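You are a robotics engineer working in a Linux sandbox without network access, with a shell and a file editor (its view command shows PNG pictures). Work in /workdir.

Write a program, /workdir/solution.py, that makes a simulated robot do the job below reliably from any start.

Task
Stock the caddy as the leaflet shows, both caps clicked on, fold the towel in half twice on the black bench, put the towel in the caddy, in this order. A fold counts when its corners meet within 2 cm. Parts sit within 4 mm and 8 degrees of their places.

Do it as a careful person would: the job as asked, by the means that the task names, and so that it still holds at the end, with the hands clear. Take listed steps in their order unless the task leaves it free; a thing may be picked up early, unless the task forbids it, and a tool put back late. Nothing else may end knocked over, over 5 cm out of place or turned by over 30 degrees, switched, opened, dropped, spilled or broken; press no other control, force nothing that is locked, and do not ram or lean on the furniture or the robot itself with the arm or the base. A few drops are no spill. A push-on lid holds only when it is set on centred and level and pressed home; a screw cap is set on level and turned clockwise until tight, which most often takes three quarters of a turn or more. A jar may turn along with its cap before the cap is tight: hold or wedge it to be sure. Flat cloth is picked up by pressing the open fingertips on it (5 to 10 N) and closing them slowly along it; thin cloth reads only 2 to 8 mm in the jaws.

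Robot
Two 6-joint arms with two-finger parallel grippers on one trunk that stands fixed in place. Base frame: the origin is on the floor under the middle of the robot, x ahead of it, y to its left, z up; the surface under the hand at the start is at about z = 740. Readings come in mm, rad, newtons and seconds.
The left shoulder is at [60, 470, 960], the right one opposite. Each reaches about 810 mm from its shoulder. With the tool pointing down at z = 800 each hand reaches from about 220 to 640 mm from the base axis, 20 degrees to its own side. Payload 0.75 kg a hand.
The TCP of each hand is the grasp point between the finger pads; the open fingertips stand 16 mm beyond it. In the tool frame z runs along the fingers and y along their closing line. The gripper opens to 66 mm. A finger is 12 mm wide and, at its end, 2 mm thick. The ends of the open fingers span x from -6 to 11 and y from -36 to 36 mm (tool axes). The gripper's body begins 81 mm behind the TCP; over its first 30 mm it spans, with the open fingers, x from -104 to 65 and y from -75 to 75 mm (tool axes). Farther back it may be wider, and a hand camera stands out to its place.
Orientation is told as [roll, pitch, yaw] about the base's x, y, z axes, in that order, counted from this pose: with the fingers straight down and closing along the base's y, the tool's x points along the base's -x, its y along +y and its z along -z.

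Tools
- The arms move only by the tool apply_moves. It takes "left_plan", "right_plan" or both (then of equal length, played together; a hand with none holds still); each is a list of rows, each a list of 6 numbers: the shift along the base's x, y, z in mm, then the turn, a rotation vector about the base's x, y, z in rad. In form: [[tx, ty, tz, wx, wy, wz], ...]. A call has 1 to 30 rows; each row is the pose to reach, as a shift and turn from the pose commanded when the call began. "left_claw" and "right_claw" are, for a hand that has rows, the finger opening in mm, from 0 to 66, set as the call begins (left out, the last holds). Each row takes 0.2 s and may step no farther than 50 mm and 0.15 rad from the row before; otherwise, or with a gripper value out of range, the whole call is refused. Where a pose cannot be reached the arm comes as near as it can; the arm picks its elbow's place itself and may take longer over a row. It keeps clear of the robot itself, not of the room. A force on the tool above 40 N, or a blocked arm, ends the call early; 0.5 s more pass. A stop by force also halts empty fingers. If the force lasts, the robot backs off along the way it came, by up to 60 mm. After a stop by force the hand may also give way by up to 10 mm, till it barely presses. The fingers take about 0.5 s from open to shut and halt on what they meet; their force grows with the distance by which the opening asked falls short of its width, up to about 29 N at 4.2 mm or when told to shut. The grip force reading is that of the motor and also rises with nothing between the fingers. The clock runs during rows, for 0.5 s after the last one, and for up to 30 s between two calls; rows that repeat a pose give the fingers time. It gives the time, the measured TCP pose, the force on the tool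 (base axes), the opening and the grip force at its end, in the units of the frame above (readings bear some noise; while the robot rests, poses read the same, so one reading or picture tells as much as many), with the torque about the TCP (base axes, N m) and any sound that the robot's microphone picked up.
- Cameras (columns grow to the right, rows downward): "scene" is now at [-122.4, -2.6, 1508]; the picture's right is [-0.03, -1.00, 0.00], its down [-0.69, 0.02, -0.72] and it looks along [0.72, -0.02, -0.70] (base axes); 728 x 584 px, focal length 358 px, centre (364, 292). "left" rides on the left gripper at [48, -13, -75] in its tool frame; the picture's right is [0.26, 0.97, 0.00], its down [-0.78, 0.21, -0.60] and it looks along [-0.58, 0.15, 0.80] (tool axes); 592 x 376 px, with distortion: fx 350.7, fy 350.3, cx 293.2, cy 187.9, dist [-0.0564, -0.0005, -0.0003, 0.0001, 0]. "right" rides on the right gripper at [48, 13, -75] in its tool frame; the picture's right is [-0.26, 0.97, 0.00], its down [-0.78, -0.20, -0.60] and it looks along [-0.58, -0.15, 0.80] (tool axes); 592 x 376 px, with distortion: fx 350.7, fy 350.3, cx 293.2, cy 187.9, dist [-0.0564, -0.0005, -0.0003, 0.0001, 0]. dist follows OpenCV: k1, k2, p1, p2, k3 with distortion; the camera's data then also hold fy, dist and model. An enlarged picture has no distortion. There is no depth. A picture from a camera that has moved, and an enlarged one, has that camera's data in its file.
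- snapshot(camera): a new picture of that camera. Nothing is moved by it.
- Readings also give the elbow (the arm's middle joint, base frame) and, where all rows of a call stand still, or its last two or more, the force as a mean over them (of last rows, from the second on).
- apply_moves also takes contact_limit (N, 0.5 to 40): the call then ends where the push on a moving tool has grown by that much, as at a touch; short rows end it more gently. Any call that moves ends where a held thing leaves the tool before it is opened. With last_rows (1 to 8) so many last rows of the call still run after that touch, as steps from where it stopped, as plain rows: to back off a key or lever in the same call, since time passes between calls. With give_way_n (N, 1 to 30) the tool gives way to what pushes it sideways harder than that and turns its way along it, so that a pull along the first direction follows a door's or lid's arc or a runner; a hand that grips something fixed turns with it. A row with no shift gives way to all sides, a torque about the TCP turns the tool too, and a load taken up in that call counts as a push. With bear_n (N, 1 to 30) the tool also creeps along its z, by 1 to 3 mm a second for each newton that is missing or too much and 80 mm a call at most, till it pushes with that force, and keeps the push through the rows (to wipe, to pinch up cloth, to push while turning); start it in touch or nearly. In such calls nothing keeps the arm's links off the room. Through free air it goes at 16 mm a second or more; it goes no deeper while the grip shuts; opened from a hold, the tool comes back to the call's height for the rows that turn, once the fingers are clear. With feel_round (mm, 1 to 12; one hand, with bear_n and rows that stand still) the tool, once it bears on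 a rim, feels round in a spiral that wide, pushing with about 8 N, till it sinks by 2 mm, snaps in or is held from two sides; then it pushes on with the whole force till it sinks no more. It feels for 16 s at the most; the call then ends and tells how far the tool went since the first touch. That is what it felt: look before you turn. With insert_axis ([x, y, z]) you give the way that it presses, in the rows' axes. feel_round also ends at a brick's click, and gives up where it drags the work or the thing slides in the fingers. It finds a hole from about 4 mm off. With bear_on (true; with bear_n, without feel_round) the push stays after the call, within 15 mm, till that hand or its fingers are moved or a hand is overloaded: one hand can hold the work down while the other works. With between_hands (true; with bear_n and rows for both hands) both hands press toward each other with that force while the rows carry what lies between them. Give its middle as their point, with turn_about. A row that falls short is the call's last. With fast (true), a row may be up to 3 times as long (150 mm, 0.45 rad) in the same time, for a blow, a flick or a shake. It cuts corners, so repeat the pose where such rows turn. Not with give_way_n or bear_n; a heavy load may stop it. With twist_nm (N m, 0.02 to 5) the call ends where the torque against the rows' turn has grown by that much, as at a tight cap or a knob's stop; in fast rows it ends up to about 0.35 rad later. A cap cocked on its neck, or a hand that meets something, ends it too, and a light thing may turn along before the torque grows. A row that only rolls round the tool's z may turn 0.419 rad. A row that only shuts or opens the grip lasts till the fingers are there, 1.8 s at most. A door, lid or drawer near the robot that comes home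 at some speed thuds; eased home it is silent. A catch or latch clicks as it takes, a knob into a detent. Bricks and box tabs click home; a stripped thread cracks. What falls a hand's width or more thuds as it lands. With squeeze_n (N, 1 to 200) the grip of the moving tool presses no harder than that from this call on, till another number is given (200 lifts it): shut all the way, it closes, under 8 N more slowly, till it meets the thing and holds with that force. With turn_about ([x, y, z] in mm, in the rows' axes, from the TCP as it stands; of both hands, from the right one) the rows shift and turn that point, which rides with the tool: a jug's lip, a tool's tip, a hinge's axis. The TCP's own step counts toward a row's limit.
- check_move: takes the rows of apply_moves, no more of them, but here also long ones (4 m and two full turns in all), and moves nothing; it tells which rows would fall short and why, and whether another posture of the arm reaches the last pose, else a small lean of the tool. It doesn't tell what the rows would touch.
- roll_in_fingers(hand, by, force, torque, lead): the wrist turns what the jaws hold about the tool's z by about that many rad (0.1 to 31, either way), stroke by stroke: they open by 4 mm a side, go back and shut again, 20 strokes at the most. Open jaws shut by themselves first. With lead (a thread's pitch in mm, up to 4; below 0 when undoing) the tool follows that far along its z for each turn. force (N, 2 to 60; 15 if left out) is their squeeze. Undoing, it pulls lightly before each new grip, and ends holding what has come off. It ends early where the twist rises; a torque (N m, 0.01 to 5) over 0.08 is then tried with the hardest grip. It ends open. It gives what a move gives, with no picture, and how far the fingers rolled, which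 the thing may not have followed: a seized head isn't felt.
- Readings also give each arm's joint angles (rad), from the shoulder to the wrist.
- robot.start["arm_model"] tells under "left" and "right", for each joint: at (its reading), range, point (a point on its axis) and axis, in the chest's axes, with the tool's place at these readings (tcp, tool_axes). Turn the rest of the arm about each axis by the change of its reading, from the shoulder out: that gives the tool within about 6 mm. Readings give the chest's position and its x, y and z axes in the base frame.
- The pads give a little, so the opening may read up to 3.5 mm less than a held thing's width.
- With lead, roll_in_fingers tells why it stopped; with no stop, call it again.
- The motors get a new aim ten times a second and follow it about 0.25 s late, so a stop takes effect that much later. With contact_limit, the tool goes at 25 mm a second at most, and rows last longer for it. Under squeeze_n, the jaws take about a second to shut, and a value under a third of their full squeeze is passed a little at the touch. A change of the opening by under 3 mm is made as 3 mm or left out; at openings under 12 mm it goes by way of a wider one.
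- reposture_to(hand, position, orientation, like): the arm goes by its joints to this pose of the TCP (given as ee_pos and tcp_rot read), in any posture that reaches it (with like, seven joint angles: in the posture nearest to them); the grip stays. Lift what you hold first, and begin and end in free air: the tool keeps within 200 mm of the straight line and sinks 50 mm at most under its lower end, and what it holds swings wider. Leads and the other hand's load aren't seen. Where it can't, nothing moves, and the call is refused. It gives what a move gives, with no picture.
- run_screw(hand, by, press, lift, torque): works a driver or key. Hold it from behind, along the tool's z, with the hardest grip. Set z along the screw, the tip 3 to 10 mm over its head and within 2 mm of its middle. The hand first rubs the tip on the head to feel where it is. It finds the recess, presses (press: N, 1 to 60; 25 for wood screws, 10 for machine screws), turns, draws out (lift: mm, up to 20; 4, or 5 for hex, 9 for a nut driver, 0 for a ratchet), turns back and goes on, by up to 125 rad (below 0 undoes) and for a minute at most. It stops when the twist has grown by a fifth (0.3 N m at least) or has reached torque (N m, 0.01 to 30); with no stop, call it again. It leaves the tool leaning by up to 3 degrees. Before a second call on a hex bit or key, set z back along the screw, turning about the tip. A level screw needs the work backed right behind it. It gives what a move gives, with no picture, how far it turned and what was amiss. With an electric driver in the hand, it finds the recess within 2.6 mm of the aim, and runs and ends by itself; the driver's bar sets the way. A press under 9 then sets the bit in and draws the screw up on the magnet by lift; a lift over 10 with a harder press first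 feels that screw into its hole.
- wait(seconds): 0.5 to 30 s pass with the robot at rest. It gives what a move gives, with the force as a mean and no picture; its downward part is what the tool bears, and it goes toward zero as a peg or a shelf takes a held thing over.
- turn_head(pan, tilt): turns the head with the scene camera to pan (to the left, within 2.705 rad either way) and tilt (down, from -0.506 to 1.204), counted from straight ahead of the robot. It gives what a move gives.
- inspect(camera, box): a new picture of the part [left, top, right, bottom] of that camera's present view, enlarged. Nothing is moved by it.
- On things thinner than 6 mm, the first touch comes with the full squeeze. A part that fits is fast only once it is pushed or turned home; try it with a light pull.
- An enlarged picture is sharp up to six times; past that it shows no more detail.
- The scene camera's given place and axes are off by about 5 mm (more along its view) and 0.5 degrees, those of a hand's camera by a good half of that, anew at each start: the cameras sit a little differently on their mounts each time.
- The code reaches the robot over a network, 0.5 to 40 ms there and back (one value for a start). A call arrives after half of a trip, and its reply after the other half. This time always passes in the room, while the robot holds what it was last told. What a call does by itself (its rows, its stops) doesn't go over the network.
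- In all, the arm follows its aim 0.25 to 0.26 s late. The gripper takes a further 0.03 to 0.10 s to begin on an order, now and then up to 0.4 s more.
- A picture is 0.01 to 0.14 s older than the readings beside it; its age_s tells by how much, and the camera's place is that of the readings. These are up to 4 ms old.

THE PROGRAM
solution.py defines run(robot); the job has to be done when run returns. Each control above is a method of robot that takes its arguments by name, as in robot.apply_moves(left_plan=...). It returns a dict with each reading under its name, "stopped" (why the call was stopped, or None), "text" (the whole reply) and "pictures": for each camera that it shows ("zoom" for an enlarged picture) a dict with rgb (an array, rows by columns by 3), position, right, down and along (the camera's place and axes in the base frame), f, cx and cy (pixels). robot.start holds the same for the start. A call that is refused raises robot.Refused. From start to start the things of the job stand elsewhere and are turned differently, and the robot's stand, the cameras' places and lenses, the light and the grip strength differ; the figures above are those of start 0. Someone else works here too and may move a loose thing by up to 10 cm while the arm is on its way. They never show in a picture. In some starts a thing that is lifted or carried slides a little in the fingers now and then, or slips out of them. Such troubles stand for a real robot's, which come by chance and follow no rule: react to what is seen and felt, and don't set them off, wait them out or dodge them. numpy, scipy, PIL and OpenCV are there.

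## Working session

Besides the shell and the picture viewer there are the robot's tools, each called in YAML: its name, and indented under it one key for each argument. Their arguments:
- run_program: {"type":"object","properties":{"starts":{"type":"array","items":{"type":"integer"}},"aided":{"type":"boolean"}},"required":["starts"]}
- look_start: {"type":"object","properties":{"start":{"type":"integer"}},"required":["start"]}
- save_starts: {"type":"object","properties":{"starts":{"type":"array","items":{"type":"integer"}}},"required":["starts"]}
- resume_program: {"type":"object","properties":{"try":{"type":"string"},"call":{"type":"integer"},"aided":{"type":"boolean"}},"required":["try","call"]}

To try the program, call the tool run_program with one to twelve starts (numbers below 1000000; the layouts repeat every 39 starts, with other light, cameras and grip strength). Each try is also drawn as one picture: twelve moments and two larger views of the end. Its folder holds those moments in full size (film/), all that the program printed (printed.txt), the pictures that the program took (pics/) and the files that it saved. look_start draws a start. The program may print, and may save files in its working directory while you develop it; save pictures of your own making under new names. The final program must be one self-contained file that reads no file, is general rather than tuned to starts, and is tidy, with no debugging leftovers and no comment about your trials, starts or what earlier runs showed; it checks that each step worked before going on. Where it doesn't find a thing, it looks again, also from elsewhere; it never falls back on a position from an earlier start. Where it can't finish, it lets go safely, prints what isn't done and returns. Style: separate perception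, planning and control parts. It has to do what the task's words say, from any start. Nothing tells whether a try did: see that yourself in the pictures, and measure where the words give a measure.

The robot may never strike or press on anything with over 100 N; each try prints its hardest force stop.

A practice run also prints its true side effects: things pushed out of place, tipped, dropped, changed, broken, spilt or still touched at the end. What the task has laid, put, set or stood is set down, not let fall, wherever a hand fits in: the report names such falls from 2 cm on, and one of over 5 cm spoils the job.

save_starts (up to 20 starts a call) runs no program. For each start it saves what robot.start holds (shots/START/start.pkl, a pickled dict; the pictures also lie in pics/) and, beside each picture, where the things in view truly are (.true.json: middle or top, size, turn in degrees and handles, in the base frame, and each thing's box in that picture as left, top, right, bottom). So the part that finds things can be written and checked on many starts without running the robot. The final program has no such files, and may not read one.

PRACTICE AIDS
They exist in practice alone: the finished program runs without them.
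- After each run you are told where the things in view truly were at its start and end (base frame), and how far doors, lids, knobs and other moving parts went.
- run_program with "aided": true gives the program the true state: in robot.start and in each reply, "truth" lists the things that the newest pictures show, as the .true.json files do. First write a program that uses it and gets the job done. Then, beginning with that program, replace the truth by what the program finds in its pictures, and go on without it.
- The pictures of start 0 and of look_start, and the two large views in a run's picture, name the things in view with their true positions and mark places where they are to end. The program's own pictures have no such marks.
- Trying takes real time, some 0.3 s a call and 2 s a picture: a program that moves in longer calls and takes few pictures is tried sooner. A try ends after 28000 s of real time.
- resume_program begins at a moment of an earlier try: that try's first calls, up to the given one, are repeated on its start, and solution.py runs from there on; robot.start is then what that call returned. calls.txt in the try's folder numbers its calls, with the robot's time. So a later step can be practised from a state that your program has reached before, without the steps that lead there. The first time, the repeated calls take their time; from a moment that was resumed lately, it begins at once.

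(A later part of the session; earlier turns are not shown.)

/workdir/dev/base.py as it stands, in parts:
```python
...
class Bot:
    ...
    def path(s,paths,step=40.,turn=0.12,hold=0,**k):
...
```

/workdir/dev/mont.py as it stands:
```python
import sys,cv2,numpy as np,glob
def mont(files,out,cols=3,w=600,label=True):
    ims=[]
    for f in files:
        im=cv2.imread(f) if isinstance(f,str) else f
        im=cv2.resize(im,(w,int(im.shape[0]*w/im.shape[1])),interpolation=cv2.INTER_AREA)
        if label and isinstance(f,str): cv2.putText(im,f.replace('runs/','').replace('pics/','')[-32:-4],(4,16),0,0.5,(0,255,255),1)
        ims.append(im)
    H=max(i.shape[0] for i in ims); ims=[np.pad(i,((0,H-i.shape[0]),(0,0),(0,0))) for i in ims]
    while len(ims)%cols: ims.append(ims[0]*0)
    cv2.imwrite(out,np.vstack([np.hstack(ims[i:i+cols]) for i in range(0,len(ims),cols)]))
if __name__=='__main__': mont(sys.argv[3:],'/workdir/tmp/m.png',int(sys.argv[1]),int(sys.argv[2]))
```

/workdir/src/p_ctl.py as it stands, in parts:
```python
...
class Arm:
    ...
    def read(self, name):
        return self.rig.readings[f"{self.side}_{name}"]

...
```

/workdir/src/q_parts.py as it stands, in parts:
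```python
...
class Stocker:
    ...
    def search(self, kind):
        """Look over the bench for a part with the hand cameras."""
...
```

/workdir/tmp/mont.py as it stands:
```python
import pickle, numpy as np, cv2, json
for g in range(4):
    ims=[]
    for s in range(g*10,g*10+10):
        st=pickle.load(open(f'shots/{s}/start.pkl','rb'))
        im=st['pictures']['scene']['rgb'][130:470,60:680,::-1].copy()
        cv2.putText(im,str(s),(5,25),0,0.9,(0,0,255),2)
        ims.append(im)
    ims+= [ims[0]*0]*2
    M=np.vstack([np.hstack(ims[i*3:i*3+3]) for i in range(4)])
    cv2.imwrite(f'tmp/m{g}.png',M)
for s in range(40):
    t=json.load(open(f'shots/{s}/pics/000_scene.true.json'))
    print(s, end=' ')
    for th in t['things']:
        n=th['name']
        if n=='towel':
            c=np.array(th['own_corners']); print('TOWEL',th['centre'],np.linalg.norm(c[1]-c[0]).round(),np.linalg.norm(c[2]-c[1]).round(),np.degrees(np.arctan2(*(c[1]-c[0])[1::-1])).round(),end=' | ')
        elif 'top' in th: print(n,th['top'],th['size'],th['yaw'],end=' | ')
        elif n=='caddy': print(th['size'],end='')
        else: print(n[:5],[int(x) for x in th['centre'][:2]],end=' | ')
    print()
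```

View /workdir/runs/082_start1/film.png

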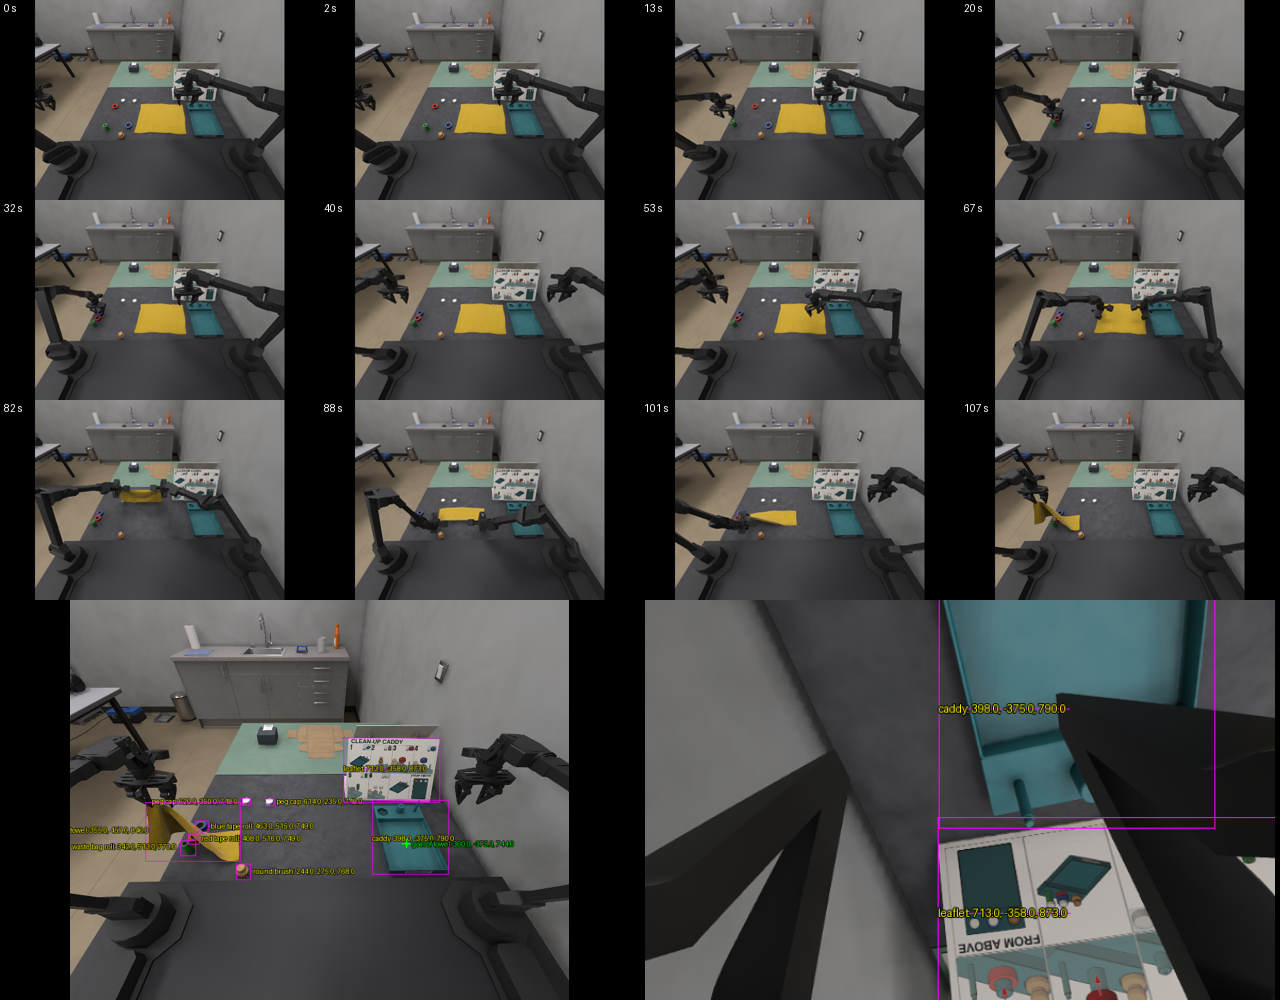

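```bash
cd /workdir && cat dev/ridge.py; cat > dev/ridge2.py <<'E'
import sys,re,glob,ast,numpy as np
rows=[]
for r in sorted(glob.glob('/workdir/runs/0[4-9]*_*')):
    try: L=open(r+'/log.txt').read().split('\n')
    except: continue
    for i,l in enumerate(L):
        if l.startswith('RES op') and len(l.split())==4:
            c=[x for x in L[max(0,i-6):i] if x.startswith(' #')][-4:]
            if len(c)<4 or 'bear_n' not in c[0]: continue
            try:
                g=lambda x:[(ast.literal_eval(m[0]),ast.literal_eval(m[1]),float(m[2])) for m in re.findall(r'[LR] (\[.*?\]) F (\[.*?\]) op ([\d.]+)',x)]
                C=[g(x) for x in c]; force=float(re.search(r"'bear_n': ([\d.]+)",c[0])[1])
            except Exception as e: continue
            nxt=[x for x in L[i+1:] if x.startswith(('RES is','RES FAIL','RES op'))][:1]
            rows.append((r.split('/')[-1].replace('start',''),force,C,nxt))
print(len(rows))
ops=np.array([[c[3][k][2] for k in (0,1)] for _,f,c,_ in rows if f<=4 and len(c[3])==2])
print('n',len(ops),'hist',np.histogram(ops.ravel(),[0,1.5,2,2.5,3,3.5,4,4.5,5,5.5,6,7,9,20]))
for name,f,c,nxt in rows:
    if len(c[3])<2: continue
    bad=not(nxt and re.match(r'RES is 4[0-2]\d 1[3-6]\d',nxt[0]))
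    if f<=4 and (bad or min(c[3][0][2],c[3][1][2])<3.1):
        print(name,f,'|'.join(f"{c[1][k][2]:4.1f} {c[2][k][2]:4.1f} {c[3][k][2]:4.1f} dz {c[1][k][0][2]-c[0][k][0][2]:4.1f} Fz {c[0][k][1][2]:4.1f}" for k in (0,1)),'BAD' if bad else '',nxt)
E
python3 dev/ridge2.py
```

```text
import glob,re,ast,sys,numpy as np
V=lambda l,k=0: np.array(ast.literal_eval(re.findall(r'(\[[-\d., ]*\])',l)[k]))
rows=[]
for f in sorted(sum([glob.glob(f'/workdir/runs/{n}*/log.txt') for n in sys.argv[1:]],[])):
    L=open(f).read().split('\n'); cur=None
    for i,l in enumerate(L):
        if l.startswith('towel') and 'true [[' in l: C=np.array(ast.literal_eval(l.split('true ')[1]))
        if l.startswith('RES sh'): hem=[V(x) for x in L[i-2:i]]; C0=C
        if l.startswith('pressed') and l.count('[')==2:
            pos=lambda x:[np.array(ast.literal_eval(re.search(s+r' (\[.*?\])',x)[1])) for s in 'LR']
            cur=(pos(L[i-1]),pos(L[i+1]),hem,C0,L[i+2])
        if l.startswith('RES F1') and cur:
            p0,p1,hem,C0,o=cur
            for k,(a,b,c,d) in enumerate(((0,3,1,2),(1,2,0,3))):
                near=hem[k][0]<C0[:,0].mean(); A,B=(C0[a],C0[c]) if near else (C0[b],C0[d])
                hx=np.interp(hem[k][1],*zip(*sorted([(A[1],A[0]),(B[1],B[0])]))) if min(A[1],B[1])<hem[k][1]<max(A[1],B[1]) else A[0]
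                M,N=(C0[a]+C0[b])/2,(C0[c]+C0[d])/2; mx=M[0]+(N[0]-M[0])*16/402
                rows.append((f.split('/')[-2][:3],k,near,p0[k][0]-(hem[k][0]-hx)-mx,p1[k][0]-p0[k][0],V(l,k)[0],f.split('/')[-2]))
for k in (0,1):
    for near in (True,False):
        for runs in (('068','069','070','071','072','073'),('075','077','079','080','081')):
            a=np.array([r[3:6] for r in rows if r[1]==k and r[2]==near and r[0] in runs and abs(r[5])<20]).reshape(-1,3)
            if len(a)>2: print('LR'[k],'near' if near else 'far',runs[0],len(a),'off',a[:,0].mean().round(1),a[:,0].std().round(1),'drift',a[:,1].mean().round(1),a[:,1].std().round(1),'F1',a[:,2].mean().round(1),a[:,2].std().round(1),'slope',np.polyfit(a[:,0],a[:,2],1)[0].round(2))
print([(r[6],r[1],r[3].round(1),r[4].round(1),r[5]) for r in rows if abs(r[5])>=20])
339
n 180 hist (array([  2,   0,   1,   0,   2,  46, 212,  30,  13,  28,  25,   1,   0]), array([ 0. ,  1.5,  2. ,  2.5,  3. ,  3.5,  4. ,  4.5,  5. ,  5.5,  6. ,
        7. ,  9. , 20. ]))
043_48 3.0  7.8  7.8  4.5 dz  0.4 Fz  9.2| 8.2  8.2  3.8 dz -0.4 Fz  8.1 BAD ['RES op 6.2 4.0']
043_48 3.0  6.7  6.7  6.2 dz  0.0 Fz  8.8| 5.1  4.2  4.0 dz -0.2 Fz  9.1 BAD ['RES op 4.2 4.0']
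043_48 3.0  5.3  4.2  4.2 dz -0.1 Fz  9.2| 5.1  4.0  4.0 dz -0.5 Fz  8.1 BAD ['RES op 4.2 5.8']
043_48 3.0  5.1  4.2  4.2 dz  0.1 Fz  7.2| 6.2  6.2  5.8 dz -0.5 Fz  8.5 BAD ['RES op 4.2 5.1']
043_48 3.0  5.6  4.2  4.2 dz -0.2 Fz  8.0| 5.4  5.4  5.1 dz -0.2 Fz  8.0 BAD ['RES op 4.2 3.5']
043_48 3.0  5.1  4.2  4.2 dz -0.1 Fz  7.2| 4.6  3.5  3.5 dz -0.2 Fz  7.3 BAD ['RES op 4.2 4.2']
043_48 3.0  5.3  4.2  4.2 dz -0.1 Fz  8.6| 8.2  8.2  4.2 dz  0.0 Fz  8.0 BAD ['RES op 5.6 4.0']
043_48 3.0  5.8  5.8  5.6 dz  0.1 Fz  7.6| 5.1  4.0  4.0 dz -0.3 Fz  7.8 BAD ['RES op 4.2 6.2']
043_48 3.0 10.1  4.2  4.2 dz  0.1 Fz  8.0| 6.7  6.7  6.2 dz -0.4 Fz  9.0 BAD ['RES op 4.2 4.2']
043_48 3.0  5.4  4.2  4.2 dz -0.2 Fz  7.5| 5.1  4.2  4.2 dz  0.1 Fz  9.0 BAD ['RES op 4.2 6.2']
043_48 3.0  5.1  4.2  4.2 dz  0.4 Fz  9.4| 6.7  6.7  6.2 dz -0.5 Fz  6.6 BAD ['RES op 4.2 6.1']
043_48 3.0  9.9  4.2  4.2 dz -0.3 Fz  8.7| 6.4  6.4  6.1 dz -0.5 Fz  8.2 BAD ['RES op 4.2 4.2']
043_48 3.0  5.4  4.2  4.2 dz  0.1 Fz  8.2| 5.1  4.2  4.2 dz -0.1 Fz  8.3 BAD ['RES op 5.4 4.2']
043_48 3.0  5.8  5.8  5.4 dz -0.1 Fz  8.3| 7.4  7.4  4.2 dz -0.4 Fz  8.1 BAD []
043_62 3.0  5.0  4.2  4.2 dz -0.9 Fz  7.7| 4.8  4.2  4.0 dz -0.1 Fz  7.0 BAD ['RES op 4.4 6.3']
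043_62 3.0  5.7  4.4  4.4 dz -0.8 Fz  7.4| 6.9  6.9  6.3 dz  0.3 Fz  7.5 BAD ['RES op 4.2 4.2']
043_62 3.0  5.2  4.2  4.2 dz -0.6 Fz  8.0| 5.2  4.4  4.2 dz -0.1 Fz  8.1 BAD ['RES op 4.4 4.4']
043_62 3.0  5.5  4.4  4.4 dz -0.8 Fz  7.6| 5.5  4.4  4.4 dz -0.3 Fz  6.7 BAD ['RES op 4.4 4.4']
043_62 3.0  8.4  8.4  4.4 dz -1.1 Fz  8.6| 5.7  4.4  4.4 dz -0.1 Fz  8.1 BAD ['RES op 4.4 4.4']
043_62 3.0  5.2  4.4  4.4 dz -1.0 Fz  6.3| 5.7  4.4  4.4 dz  0.1 Fz  8.1 BAD ['RES op 4.2 4.2']
043_62 3.0  5.0  4.2  4.2 dz -0.6 Fz  8.7|11.1  4.4  4.2 dz -0.5 Fz  9.2 BAD ['RES op 4.4 4.2']
043_62 3.0  5.2  4.4  4.4 dz -1.0 Fz  6.5| 5.5  4.2  4.2 dz  0.0 Fz  9.0 BAD ['RES op 4.2 4.4']
043_62 3.0  5.0  4.2  4.2 dz -1.0 Fz  7.0| 5.7  4.4  4.4 dz -0.3 Fz  8.6 BAD ['RES op 4.4 4.2']
043_62 3.0  5.2  4.4  4.4 dz -0.6 Fz  8.4| 5.0  4.4  4.2 dz -0.2 Fz  7.3 BAD ['RES op 4.4 4.4']
043_62 3.0  5.5  4.4  4.4 dz -0.6 Fz  7.0| 5.5  4.4  4.4 dz -0.3 Fz  7.5 BAD ['RES op 6.3 4.2']
043_62 3.0  6.7  6.7  6.3 dz -1.2 Fz  7.9| 5.2  4.2  4.2 dz -0.3 Fz  9.8 BAD ['RES op 4.2 6.5']
043_62 3.0  5.2  4.4  4.2 dz -1.0 Fz  7.0| 6.9  6.9  6.5 dz -0.1 Fz  7.7 BAD ['RES op 4.2 4.2']
043_62 3.0  5.0  4.4  4.2 dz -0.6 Fz  7.6| 5.2  4.4  4.2 dz -0.2 Fz  8.0 BAD []
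063_23 3.5  9.1  7.0  6.6 dz -0.5 Fz  7.1| 5.9  5.9  5.6 dz -0.5 Fz  7.8 BAD ['RES is 411 172']
063_40 3.5  5.2  4.3  4.2 dz -0.2 Fz  7.6| 5.7  4.4  4.3 dz -0.1 Fz  8.1 BAD ['RES is 397 154']
063_9 3.5  5.7  4.6  4.6 dz  0.2 Fz  9.8| 6.1  6.1  4.6 dz -0.1 Fz  9.3 BAD ['RES is 396 152']
066_23 3.5  7.3  7.3  4.2 dz -1.0 Fz  9.2| 5.2  4.2  4.2 dz -0.5 Fz  8.6 BAD ['RES is 408 181']
070_21 3.5 14.0  9.4  8.3 dz  1.1 Fz 10.1| 5.0  4.0  4.0 dz -0.2 Fz  8.1 BAD ['RES FAIL 411 the fingers did not catch the towel cleanly']
071_37 3.5  5.5  4.2  4.2 dz  0.1 Fz 10.2| 5.3  5.3  5.3 dz  0.2 Fz  8.3 BAD ['RES is 398 154']
072_37 3.5  8.1  8.1  4.4 dz -0.6 Fz  5.5| 8.6  8.6  4.2 dz  0.1 Fz  8.2 BAD ['RES is 399 153']
072_48 3.5  0.0  0.0  0.0 dz  2.9 Fz  8.6| 5.0  4.0  4.0 dz  0.1 Fz  8.9 BAD ['RES FAIL 55 the fingers did not catch the towel cleanly']
077_2001 3.0  0.0  0.0  0.0 dz -2.1 Fz  6.1| 6.7  6.7  4.2 dz -0.8 Fz  5.3 BAD ['RES FAIL 461 the fingers did not catch the towel cleanly']
081_23 3.0  5.2  4.2  4.2 dz -1.1 Fz  6.2| 5.2  4.2  4.2 dz -0.4 Fz  8.7 BAD ['RES is 408 186']
081_37 3.0  5.5  4.2  4.2 dz -0.4 Fz  8.4| 4.8  4.2  4.2 dz  0.2 Fz  8.8 BAD ['RES is 398 154']
082_1 3.0  2.7  2.7  2.4 dz  2.4 Fz  8.1| 8.7  8.4  4.2 dz  0.3 Fz  8.2 BAD ['RES is 590 209']
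082_37 3.0  5.3  4.2  4.2 dz -0.6 Fz  8.9| 5.1  4.2  4.2 dz  0.1 Fz  7.9 BAD ['RES is 396 153']
```

```bash
cd /workdir && cat > dev/picm.py <<'E'
import re,sys,cv2,glob
sys.path.insert(0,'dev')
from mont import mont
fs=[]
for s in sys.argv[4:]:
    r=glob.glob('runs/'+s.replace('_','_start'))[0]
    for tag in sys.argv[1].split(','):
        e=[int(l.split()[1]) for l in open(r+'/log.txt') if l.startswith('PIC'+tag)]
        fs+=[f'{r}/p/{e[-1]:03d}_zoom.png']
mont(fs,'tmp/m.png',int(sys.argv[2]),int(sys.argv[3]))
E
python3 dev/picm.py 2,W 4 450 082_3 082_37 082_32 082_36; for s in 3 37 36; do echo; sed -n '/^RES F1/,/^RES 2/p' runs/082_start$s/log.txt | grep -v "^track\|^towel\|repos\|settled" | cut -c1-130; done
```

```text
RES F1 [7.0, -12.0] [-1.0, -9.0]
PIC1 64
 # 68 109.7 apply L [434.6, -44.9, 781.6] F [0.7, -1.5, 1.9] op 39.8 {'left_claw': 40.0} 
 # 69 110.4 apply L [433.7, -43.0, 778.6] F [9.0, -12.9, -3.5] op 39.8  
 # 70 111.2 apply L [434.7, -41.7, 780.2] F [9.3, -12.5, -4.6] op 39.8  
edge left [429.4, -58.8, 752.0] d 12.54
 # 72 115.5 apply L [452.3, 336.1, 777.7] F [0.4, -0.6, 2.6] op 60.1 {'left_claw': 60.0} 
edge left [450.3, 347.8, 752.0] d -1.76
 # 74 116.2 apply L [452.2, 333.8, 775.3] F [-6.1, 1.8, 3.1] op 60.1  
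 # 75 117.1 apply L [454.9, 332.0, 766.8] F [0.8, -0.2, 3.1] op 60.1  
 # 76 118.6 apply L [455.0, 332.1, 758.9] F [-9.5, 3.9, 21.6] op 60.1 {'bear_n': 12, 'insert_axis': [0.0, 0.0, -1.0]} 
pressed [2.91, -1.11, -6.01]
 # 77 122.2 apply L [456.0, 324.9, 758.6] F [-5.6, -0.4, 15.9] op 19.1 {'squeeze_n': 6, 'bear_n': 12, 'insert_axis': [0.0, 0.0, -1
 # 78 123.6 apply L [456.8, 324.9, 759.1] F [-1.1, -0.3, 14.4] op 8.6 {'left_claw': 0.0, 'squeeze_n': 200, 'bear_n': 12, 'insert_a
 # 79 124.7 apply L [451.0, 322.3, 775.0] F [0.1, 1.5, -4.6] op 6.2  
RES op 6.2
 # 82 129.4 apply L [444.4, 33.0, 807.3] F [-8.6, 10.8, 1.4] op 6.2  
 # 83 130.1 apply L [444.8, 30.6, 807.8] F [-8.9, 11.4, 1.4] op 6.2  
 # 84 131.2 apply L [443.2, 31.2, 785.3] F [-2.6, 3.7, 2.1] op 6.2  
 # 85 132.3 apply L [442.3, 32.4, 784.4] F [-5.4, 5.6, 2.7] op 44.5 {'left_claw': 44.0} 
 # 86 133.8 apply L [441.9, -9.1, 808.8] F [-11.5, 14.0, 1.1] op 44.5  
 # 87 135.2 apply L [440.4, -8.9, 840.1] F [1.4, -0.7, -5.6] op 60.5 {'left_claw': 60.0} 
 # 88 139.5 apply L [339.9, 479.0, 1030.0] F [0.1, -1.6, -4.8] op 60.5  
RES is 209 160
PIC2 90
RES 2 24 [[2.0, 7.0], [-1.0, -9.0], [0.0, -17.0]]

RES F1 [0.0, -9.0] [4.0, -8.0]
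PIC1 76
 # 80 134.5 apply L [451.1, -35.3, 777.0] F [-7.9, 11.2, 3.7] op 40.0 {'left_claw': 40.0} 
 # 81 135.3 apply L [455.6, -40.3, 785.0] F [1.0, 0.9, -1.6] op 40.0  
 # 82 136.0 apply L [452.0, -37.6, 780.8] F [11.8, -14.8, -4.0] op 40.0  
edge left [448.5, -47.3, 752.0] d 3.78
 # 84 140.3 apply L [449.9, 329.6, 777.6] F [-2.4, 0.3, 3.2] op 60.1 {'left_claw': 60.0} 
 # 85 141.1 apply L [452.4, 328.2, 778.4] F [-8.0, 3.2, 2.4] op 60.1  
edge left [449.4, 351.5, 752.0] d 9.2
 # 87 142.0 apply L [452.9, 337.0, 774.5] F [1.0, -1.8, 3.0] op 60.1  
 # 88 142.9 apply L [451.7, 337.6, 765.2] F [1.4, -2.4, 4.2] op 60.1  
 # 89 144.4 apply L [451.7, 337.6, 758.7] F [-5.7, 1.7, 20.1] op 60.1 {'bear_n': 12, 'insert_axis': [0.0, 0.0, -1.0]} 
pressed [-0.11, 0.63, -6.21]
 # 90 149.9 apply L [453.8, 330.9, 759.4] F [-2.5, -2.8, 13.7] op 15.4 {'squeeze_n': 6, 'bear_n': 12, 'insert_axis': [0.0, 0.0, -1
 # 91 150.8 apply L [453.9, 331.3, 759.6] F [-3.1, -0.9, 13.8] op 9.2 {'left_claw': 0.0, 'squeeze_n': 200, 'bear_n': 12, 'insert_a
 # 92 152.0 apply L [448.7, 331.2, 774.4] F [-0.5, 0.6, -6.0] op 6.4  
RES op 6.4
 # 95 156.7 apply L [458.0, 46.3, 807.7] F [-10.9, 11.6, 1.1] op 6.4  
 # 96 157.8 apply L [458.8, 46.0, 786.1] F [2.6, -2.7, 3.2] op 6.4  
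 # 97 158.9 apply L [457.9, 46.2, 785.2] F [1.8, -0.8, 2.4] op 44.4 {'left_claw': 44.0} 
 # 98 160.4 apply L [458.0, 6.4, 809.0] F [-12.1, 15.3, 1.9] op 44.2  
 # 99 161.7 apply L [457.1, 6.7, 841.6] F [0.4, -0.5, -5.2] op 60.3 {'left_claw': 60.0} 
 # 100 165.9 apply L [339.8, 480.4, 1031.2] F [-0.2, -1.7, -5.1] op 60.3  
RES is 202 160
PIC2 102
RES 2 22 [[13.0, 10.0], [4.0, -9.0], [8.0, -11.0]]

RES F1 [9.0, -13.0] [-1.0, -12.0]
PIC1 68
 # 72 124.4 apply L [448.3, -53.6, 780.7] F [-2.7, 3.4, 2.9] op 40.0 {'left_claw': 40.0} 
 # 73 125.2 apply L [449.1, -54.6, 780.4] F [-10.5, 14.2, 2.0] op 40.0  
 # 74 126.0 apply L [451.6, -55.7, 783.9] F [5.1, -5.0, -3.2] op 40.0  
edge left [447.2, -57.8, 752.0] d -2.1
 # 76 130.4 apply L [444.5, 328.4, 776.7] F [1.2, -1.7, 2.7] op 60.0 {'left_claw': 60.0} 
edge left [440.7, 341.1, 752.0] d -2.47
 # 78 131.2 apply L [442.0, 328.1, 773.1] F [-0.3, 1.8, 2.8] op 60.0  
 # 79 132.0 apply L [442.2, 326.8, 773.0] F [-3.4, 1.4, -0.9] op 60.0  
 # 80 132.7 apply L [442.7, 326.9, 773.7] F [-0.6, 0.8, -4.6] op 60.0  
 # 81 133.6 apply L [445.3, 325.7, 766.4] F [-2.6, 0.6, 2.2] op 60.0  
 # 82 135.2 apply L [446.2, 325.3, 759.2] F [-8.9, 3.6, 20.0] op 60.2 {'bear_n': 12, 'insert_axis': [0.0, 0.0, -1.0]} 
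pressed [2.76, -1.31, -5.71]
 # 83 140.7 apply L [449.9, 315.7, 760.7] F [-3.9, -1.2, 14.0] op 14.6 {'squeeze_n': 6, 'bear_n': 12, 'insert_axis': [0.0, 0.0, -1
 # 84 141.6 apply L [449.9, 315.8, 760.9] F [-3.4, -0.6, 14.9] op 8.5 {'left_claw': 0.0, 'squeeze_n': 200, 'bear_n': 12, 'insert_a
 # 85 142.8 apply L [445.5, 315.9, 777.0] F [-1.7, 0.9, -4.4] op 6.1  
RES op 6.1
 # 88 147.5 apply L [455.4, 27.1, 806.9] F [-9.2, 11.7, 1.1] op 6.1  
 # 89 148.2 apply L [457.2, 24.8, 807.9] F [-9.4, 10.6, 1.4] op 6.1  
 # 90 149.4 apply L [454.2, 23.0, 785.2] F [-0.2, 0.6, 3.8] op 6.1  
 # 91 150.5 apply L [453.6, 23.3, 782.4] F [3.4, -3.8, 2.0] op 44.2 {'left_claw': 44.0} 
 # 92 152.0 apply L [454.0, -17.6, 805.7] F [-10.7, 15.0, 0.7] op 44.2  
 # 93 153.4 apply L [454.5, -17.6, 840.4] F [1.2, 0.4, -4.9] op 60.2 {'left_claw': 60.0} 
 # 94 157.5 apply L [340.2, 480.5, 1030.9] F [-0.1, -1.1, -5.0] op 60.2  
RES is 210 169
PIC2 96
RES 2 13 [[-5.0, -2.0], [-1.0, -12.0], [0.0, -13.0]]
```

View /workdir/tmp/m.png

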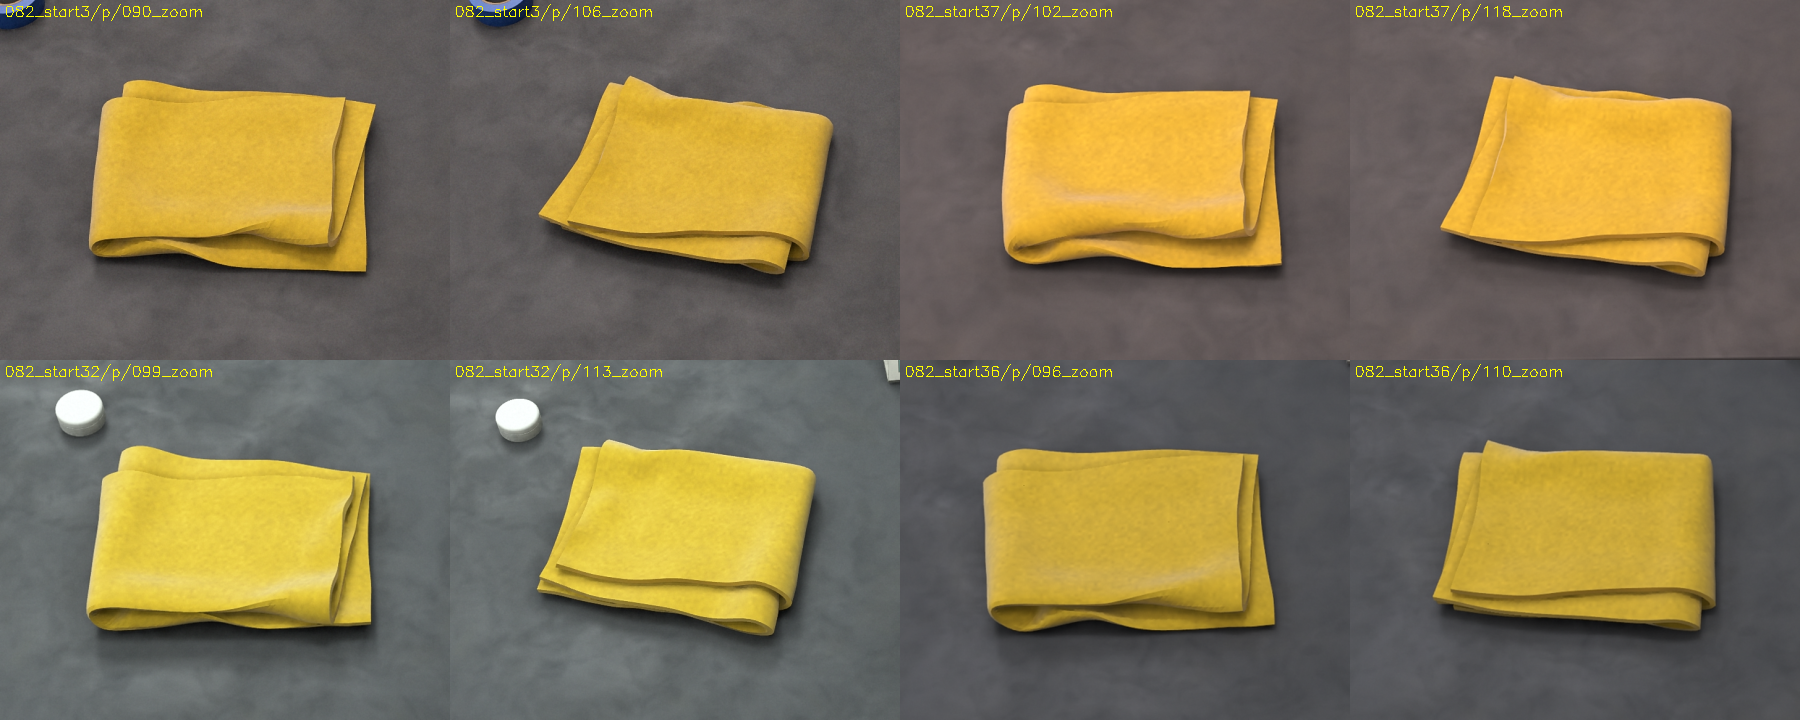

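```bash
cd /workdir && cat > dev/f2.py <<'E'
import sys,re,glob,ast,numpy as np
np.set_printoptions(linewidth=200,suppress=True,precision=2)
def load(runs):
    rows=[]
    for r in sorted(sum([glob.glob(f'/workdir/runs/{n}_*') for n in runs],[])):
        try: L=open(r+'/log.txt').read().split('\n')
        except: continue
        a=[i for i,l in enumerate(L) if l.startswith('RES F1')]; b=[i for i,l in enumerate(L) if l.startswith('RES 2 ')]
        if not a or not b: continue
        S=L[a[0]:b[0]+1]; p=[i for i,l in enumerate(S) if l.startswith('pressed')]
        if not p: continue
        p=p[-1]; g=lambda x:(lambda m:(np.array(ast.literal_eval(m[1])),np.array(ast.literal_eval(m[2])),float(m[3])))(re.search(r'L (\[.*?\]) F (\[.*?\]) op ([\d.]+)',x))
        c=[g(x) for x in S[p-1:p+4] if x.startswith(' #')]
        F1=np.array([ast.literal_eval(x) for x in re.findall(r'\[.*?\]',S[0])]); m=re.match(r'RES 2 (\d+) (.*)',S[-1]); E=np.array(ast.literal_eval(m[2]))
        ed=[float(l.split()[-1]) for l in S if l.startswith('edge left')]
        v=[l for l in L if l.startswith('VARIANT')]
        rows.append(dict(r=r.split('/')[-1].replace('start',''),v=v[0][8:] if v else '',F1=F1,E=E,sp=int(m[1]),st=np.array(ast.literal_eval(S[p][8:])),c=c,ed=ed,n=len([l for l in S if l.startswith('pressed')])))
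    return rows
if __name__=='__main__':
    R=load(sys.argv[1:]); R=[d for d in R if abs(d['F1']).max()<17 and len(d['c'])==4]
    y=np.array([d['E'][0,1]-d['E'][2,1]+d['F1'][0,1] for d in R]); sp=np.array([d['sp'] for d in R])
    print(len(R),'slip hist',np.histogram(y,np.arange(-10,22,2))); print('spread',np.histogram(sp,[0,13,15,17,19,21,23,30,99]))
    E=np.array([d['E'].ravel() for d in R]); print('E mean',E.mean(0),'sd',E.std(0)); F=np.array([d['F1'].ravel() for d in R]); print('F1',F.mean(0),F.std(0))
    X={'op1':[d['c'][1][2] for d in R],'op2':[d['c'][2][2] for d in R],'op3':[d['c'][3][2] for d in R],'sx':[d['st'][0] for d in R],'sy':[d['st'][1] for d in R],'sz':[d['st'][2] for d in R],'dy':[d['c'][2][0][1]-d['c'][0][0][1] for d in R],'dz':[d['c'][2][0][2]-d['c'][0][0][2] for d in R],'Fz':[d['c'][0][1][2] for d in R],'F1x':[d['F1'][0,0] for d in R],'F1y':[d['F1'][0,1] for d in R],'F1xr':[d['F1'][1,0] for d in R],'x':[d['c'][0][0][0] for d in R],'e0':[d['ed'][0] for d in R],'e1':[d['ed'][-1] for d in R]}
    for k,x in X.items(): print(f'{k:5s} {np.mean(x):6.1f} {np.std(x):4.1f} r slip {np.corrcoef(x,y)[0,1]:5.2f}  r top x,y 3rd x,y',np.array([np.corrcoef(x,E[:,j])[0,1] for j in (0,1,4,5)]))
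    for d,s in zip(R,y):
        if d['sp']>=19 or s>4: print(d['r'],d['sp'],s,d['F1'].ravel(),d['E'].ravel(),'op',[c[2] for c in d['c'][1:]],d['st'],'mv',d['c'][2][0]-d['c'][0][0],d['ed'],d['n'])
E
python3 dev/f2.py 066 068 069 070 071 072 073 075 076 077 079 081 082
```

```text
97 slip hist (array([ 1,  1,  3, 17, 28, 29, 15,  0,  0,  1,  0,  2,  0,  0,  0]), array([-10,  -8,  -6,  -4,  -2,   0,   2,   4,   6,   8,  10,  12,  14,  16,  18,  20]))
spread (array([12, 32, 25, 12,  8,  6,  1,  1]), array([ 0, 13, 15, 17, 19, 21, 23, 30, 99]))
E mean [ -5.02  -0.54   1.4  -10.93  -0.65 -12.21] sd [5.84 3.71 2.7  1.64 4.91 3.31]
F1 [  6.35 -12.23   1.21 -11.02] [2.97 1.68 2.6  1.62]
op1     16.6  4.6 r slip  0.18  r top x,y 3rd x,y [-0.05  0.25 -0.14  0.2 ]
op2      8.4  0.8 r slip  0.33  r top x,y 3rd x,y [0.03 0.47 0.18 0.24]
op3      6.4  0.7 r slip  0.24  r top x,y 3rd x,y [-0.18  0.32  0.19 -0.  ]
sx       0.6  1.1 r slip  0.03  r top x,y 3rd x,y [ 0.29 -0.11  0.31 -0.22]
sy       0.2  0.8 r slip -0.02  r top x,y 3rd x,y [-0.17  0.04 -0.25  0.15]
sz      -5.8  0.4 r slip  0.20  r top x,y 3rd x,y [-0.13 -0.09 -0.02 -0.25]
dy      -6.6  2.4 r slip  0.07  r top x,y 3rd x,y [-0.12  0.25 -0.18  0.33]
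dz       0.8  0.8 r slip -0.05  r top x,y 3rd x,y [ 0.09 -0.21  0.3  -0.38]
Fz      19.3  1.3 r slip -0.06  r top x,y 3rd x,y [0.15 0.08 0.1  0.11]
F1x      6.4  3.0 r slip -0.20  r top x,y 3rd x,y [-0.4  -0.4   0.13 -0.52]
F1y    -12.2  1.7 r slip  0.52  r top x,y 3rd x,y [ 0.14  0.37 -0.21  0.43]
F1xr     1.2  2.6 r slip  0.23  r top x,y 3rd x,y [ 0.15  0.07  0.36 -0.12]
x      449.5 13.3 r slip -0.06  r top x,y 3rd x,y [0.18 0.   0.23 0.09]
e0       0.2  4.5 r slip -0.04  r top x,y 3rd x,y [0.49 0.14 0.41 0.14]
e1       2.5  3.4 r slip  0.00  r top x,y 3rd x,y [-0.02  0.1  -0.01  0.13]
068_1001 22 -1.0 [  8. -15.   2. -15.] [  1.  -7.   3. -14.   6. -21.] op [15.3, 7.2, 6.4] [ 0.66 -0.07 -5.91] mv [ 3.  -6.9  1.9] [-0.37, 1.52] 1
070_1001 22 -1.0 [  8. -14.   5. -14.] [ -3.  -9.   6. -14.   3. -22.] op [13.9, 7.5, 6.4] [ 0.77 -0.55 -5.81] mv [ 2.2 -5.6  1.8] [0.83, 1.2] 1
070_29 20 0.0 [  7. -14.   2. -13.] [ -9.   3.   3. -13.   4. -11.] op [19.8, 11.4, 10.2] [-1.01  0.73 -6.31] mv [ 4.6 -1.8 -0.7] [-0.5, 6.82] 1
071_1 19 0.0 [  9. -13.   2. -13.] [-10.   1.   3. -13.  -2. -12.] op [15.6, 7.5, 6.3] [ 2.02 -0.76 -5.91] mv [ 4.1 -6.8  2.1] [2.64, 1.2] 1
071_23 19 1.0 [  7. -12.   1. -11.] [-14.   0.   2. -10. -11. -13.] op [14.0, 7.3, 5.9] [ 0.59 -0.12 -5.11] mv [ 3.6 -7.   1.3] [-11.1, 3.74] 1
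071_27 19 -4.0 [  8. -13.   3. -12.] [-12.  -1.   3. -12.  -2. -10.] op [14.1, 7.1, 6.3] [ 0.1   0.21 -6.01] mv [ 2.7 -6.1  1.4] [-4.32, 4.06] 1
072_23 19 0.0 [  8. -13.   2. -10.] [-15.  -3.   2. -11.  -8. -16.] op [13.3, 8.4, 7.0] [-0.99  1.56 -5.41] mv [ 7.  -7.2  1.6] [-10.95, 3.76] 1
073_26 19 -4.0 [  8. -15.  -1. -14.] [ -4.  -8.   1. -15.   4. -19.] op [15.9, 8.1, 6.6] [ 1.29  0.77 -5.91] mv [ 1.7 -9.1  2.1] [1.14, 6.69] 1
073_32 21 3.0 [ 10. -13.   6. -11.] [-11.   0.   6. -12.  -6. -16.] op [17.2, 8.0, 6.4] [-0.47  1.   -5.61] mv [ 1.8 -4.6 -0.1] [-2.55, 7.54] 1
075_2005 22 -5.0 [  8. -14.   5. -14.] [-17.  -7.   4. -14.  -8. -16.] op [14.3, 7.3, 6.2] [ 1.05 -0.98 -6.31] mv [ 2.6 -5.3 -0.8] [1.63, 3.05] 1
077_2015 38 9.0 [ 10. -16.   6. -15.] [-16.  15.   8. -14.   3. -10.] op [25.4, 12.4, 11.5] [-0.03 -0.76 -5.61] mv [ 3.1 -6.2  1.8] [-1.64, 1.07] 1
079_2022 20 3.0 [  7. -12.   2. -11.] [  7.  -2.   2. -12.  10. -17.] op [16.3, 8.8, 7.1] [ 4.66 -2.07 -4.51] mv [ 3.  -6.7  1.6] [-1.4, 0.37] 1
079_2024 19 1.0 [  8. -11.   0. -11.] [ -8.  -7.   0. -10.  -1. -19.] op [15.7, 7.3, 6.3] [ 0.13 -0.53 -5.31] mv [ 0.6 -9.5  1.9] [0.36, -0.83] 1
082_3 24 12.0 [  7. -12.  -1.  -9.] [  2.   7.  -1.  -9.   0. -17.] op [19.1, 8.6, 6.2] [ 2.91 -1.11 -6.01] mv [ 1.8 -7.2  0.2] [12.54, -1.76] 1
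082_32 22 -3.0 [ 11. -14.   7. -13.] [-10.  -1.   8. -13.  -1. -12.] op [16.8, 8.4, 6.8] [-0.67  1.13 -5.81] mv [ 5.5 -4.1  0.1] [-2.17, 7.4] 1
082_37 22 12.0 [ 0. -9.  4. -8.] [ 13.  10.   4.  -9.   8. -11.] op [15.4, 9.2, 6.4] [-0.11  0.63 -6.21] mv [ 2.2 -6.3  0.9] [3.78, 9.2] 1
```

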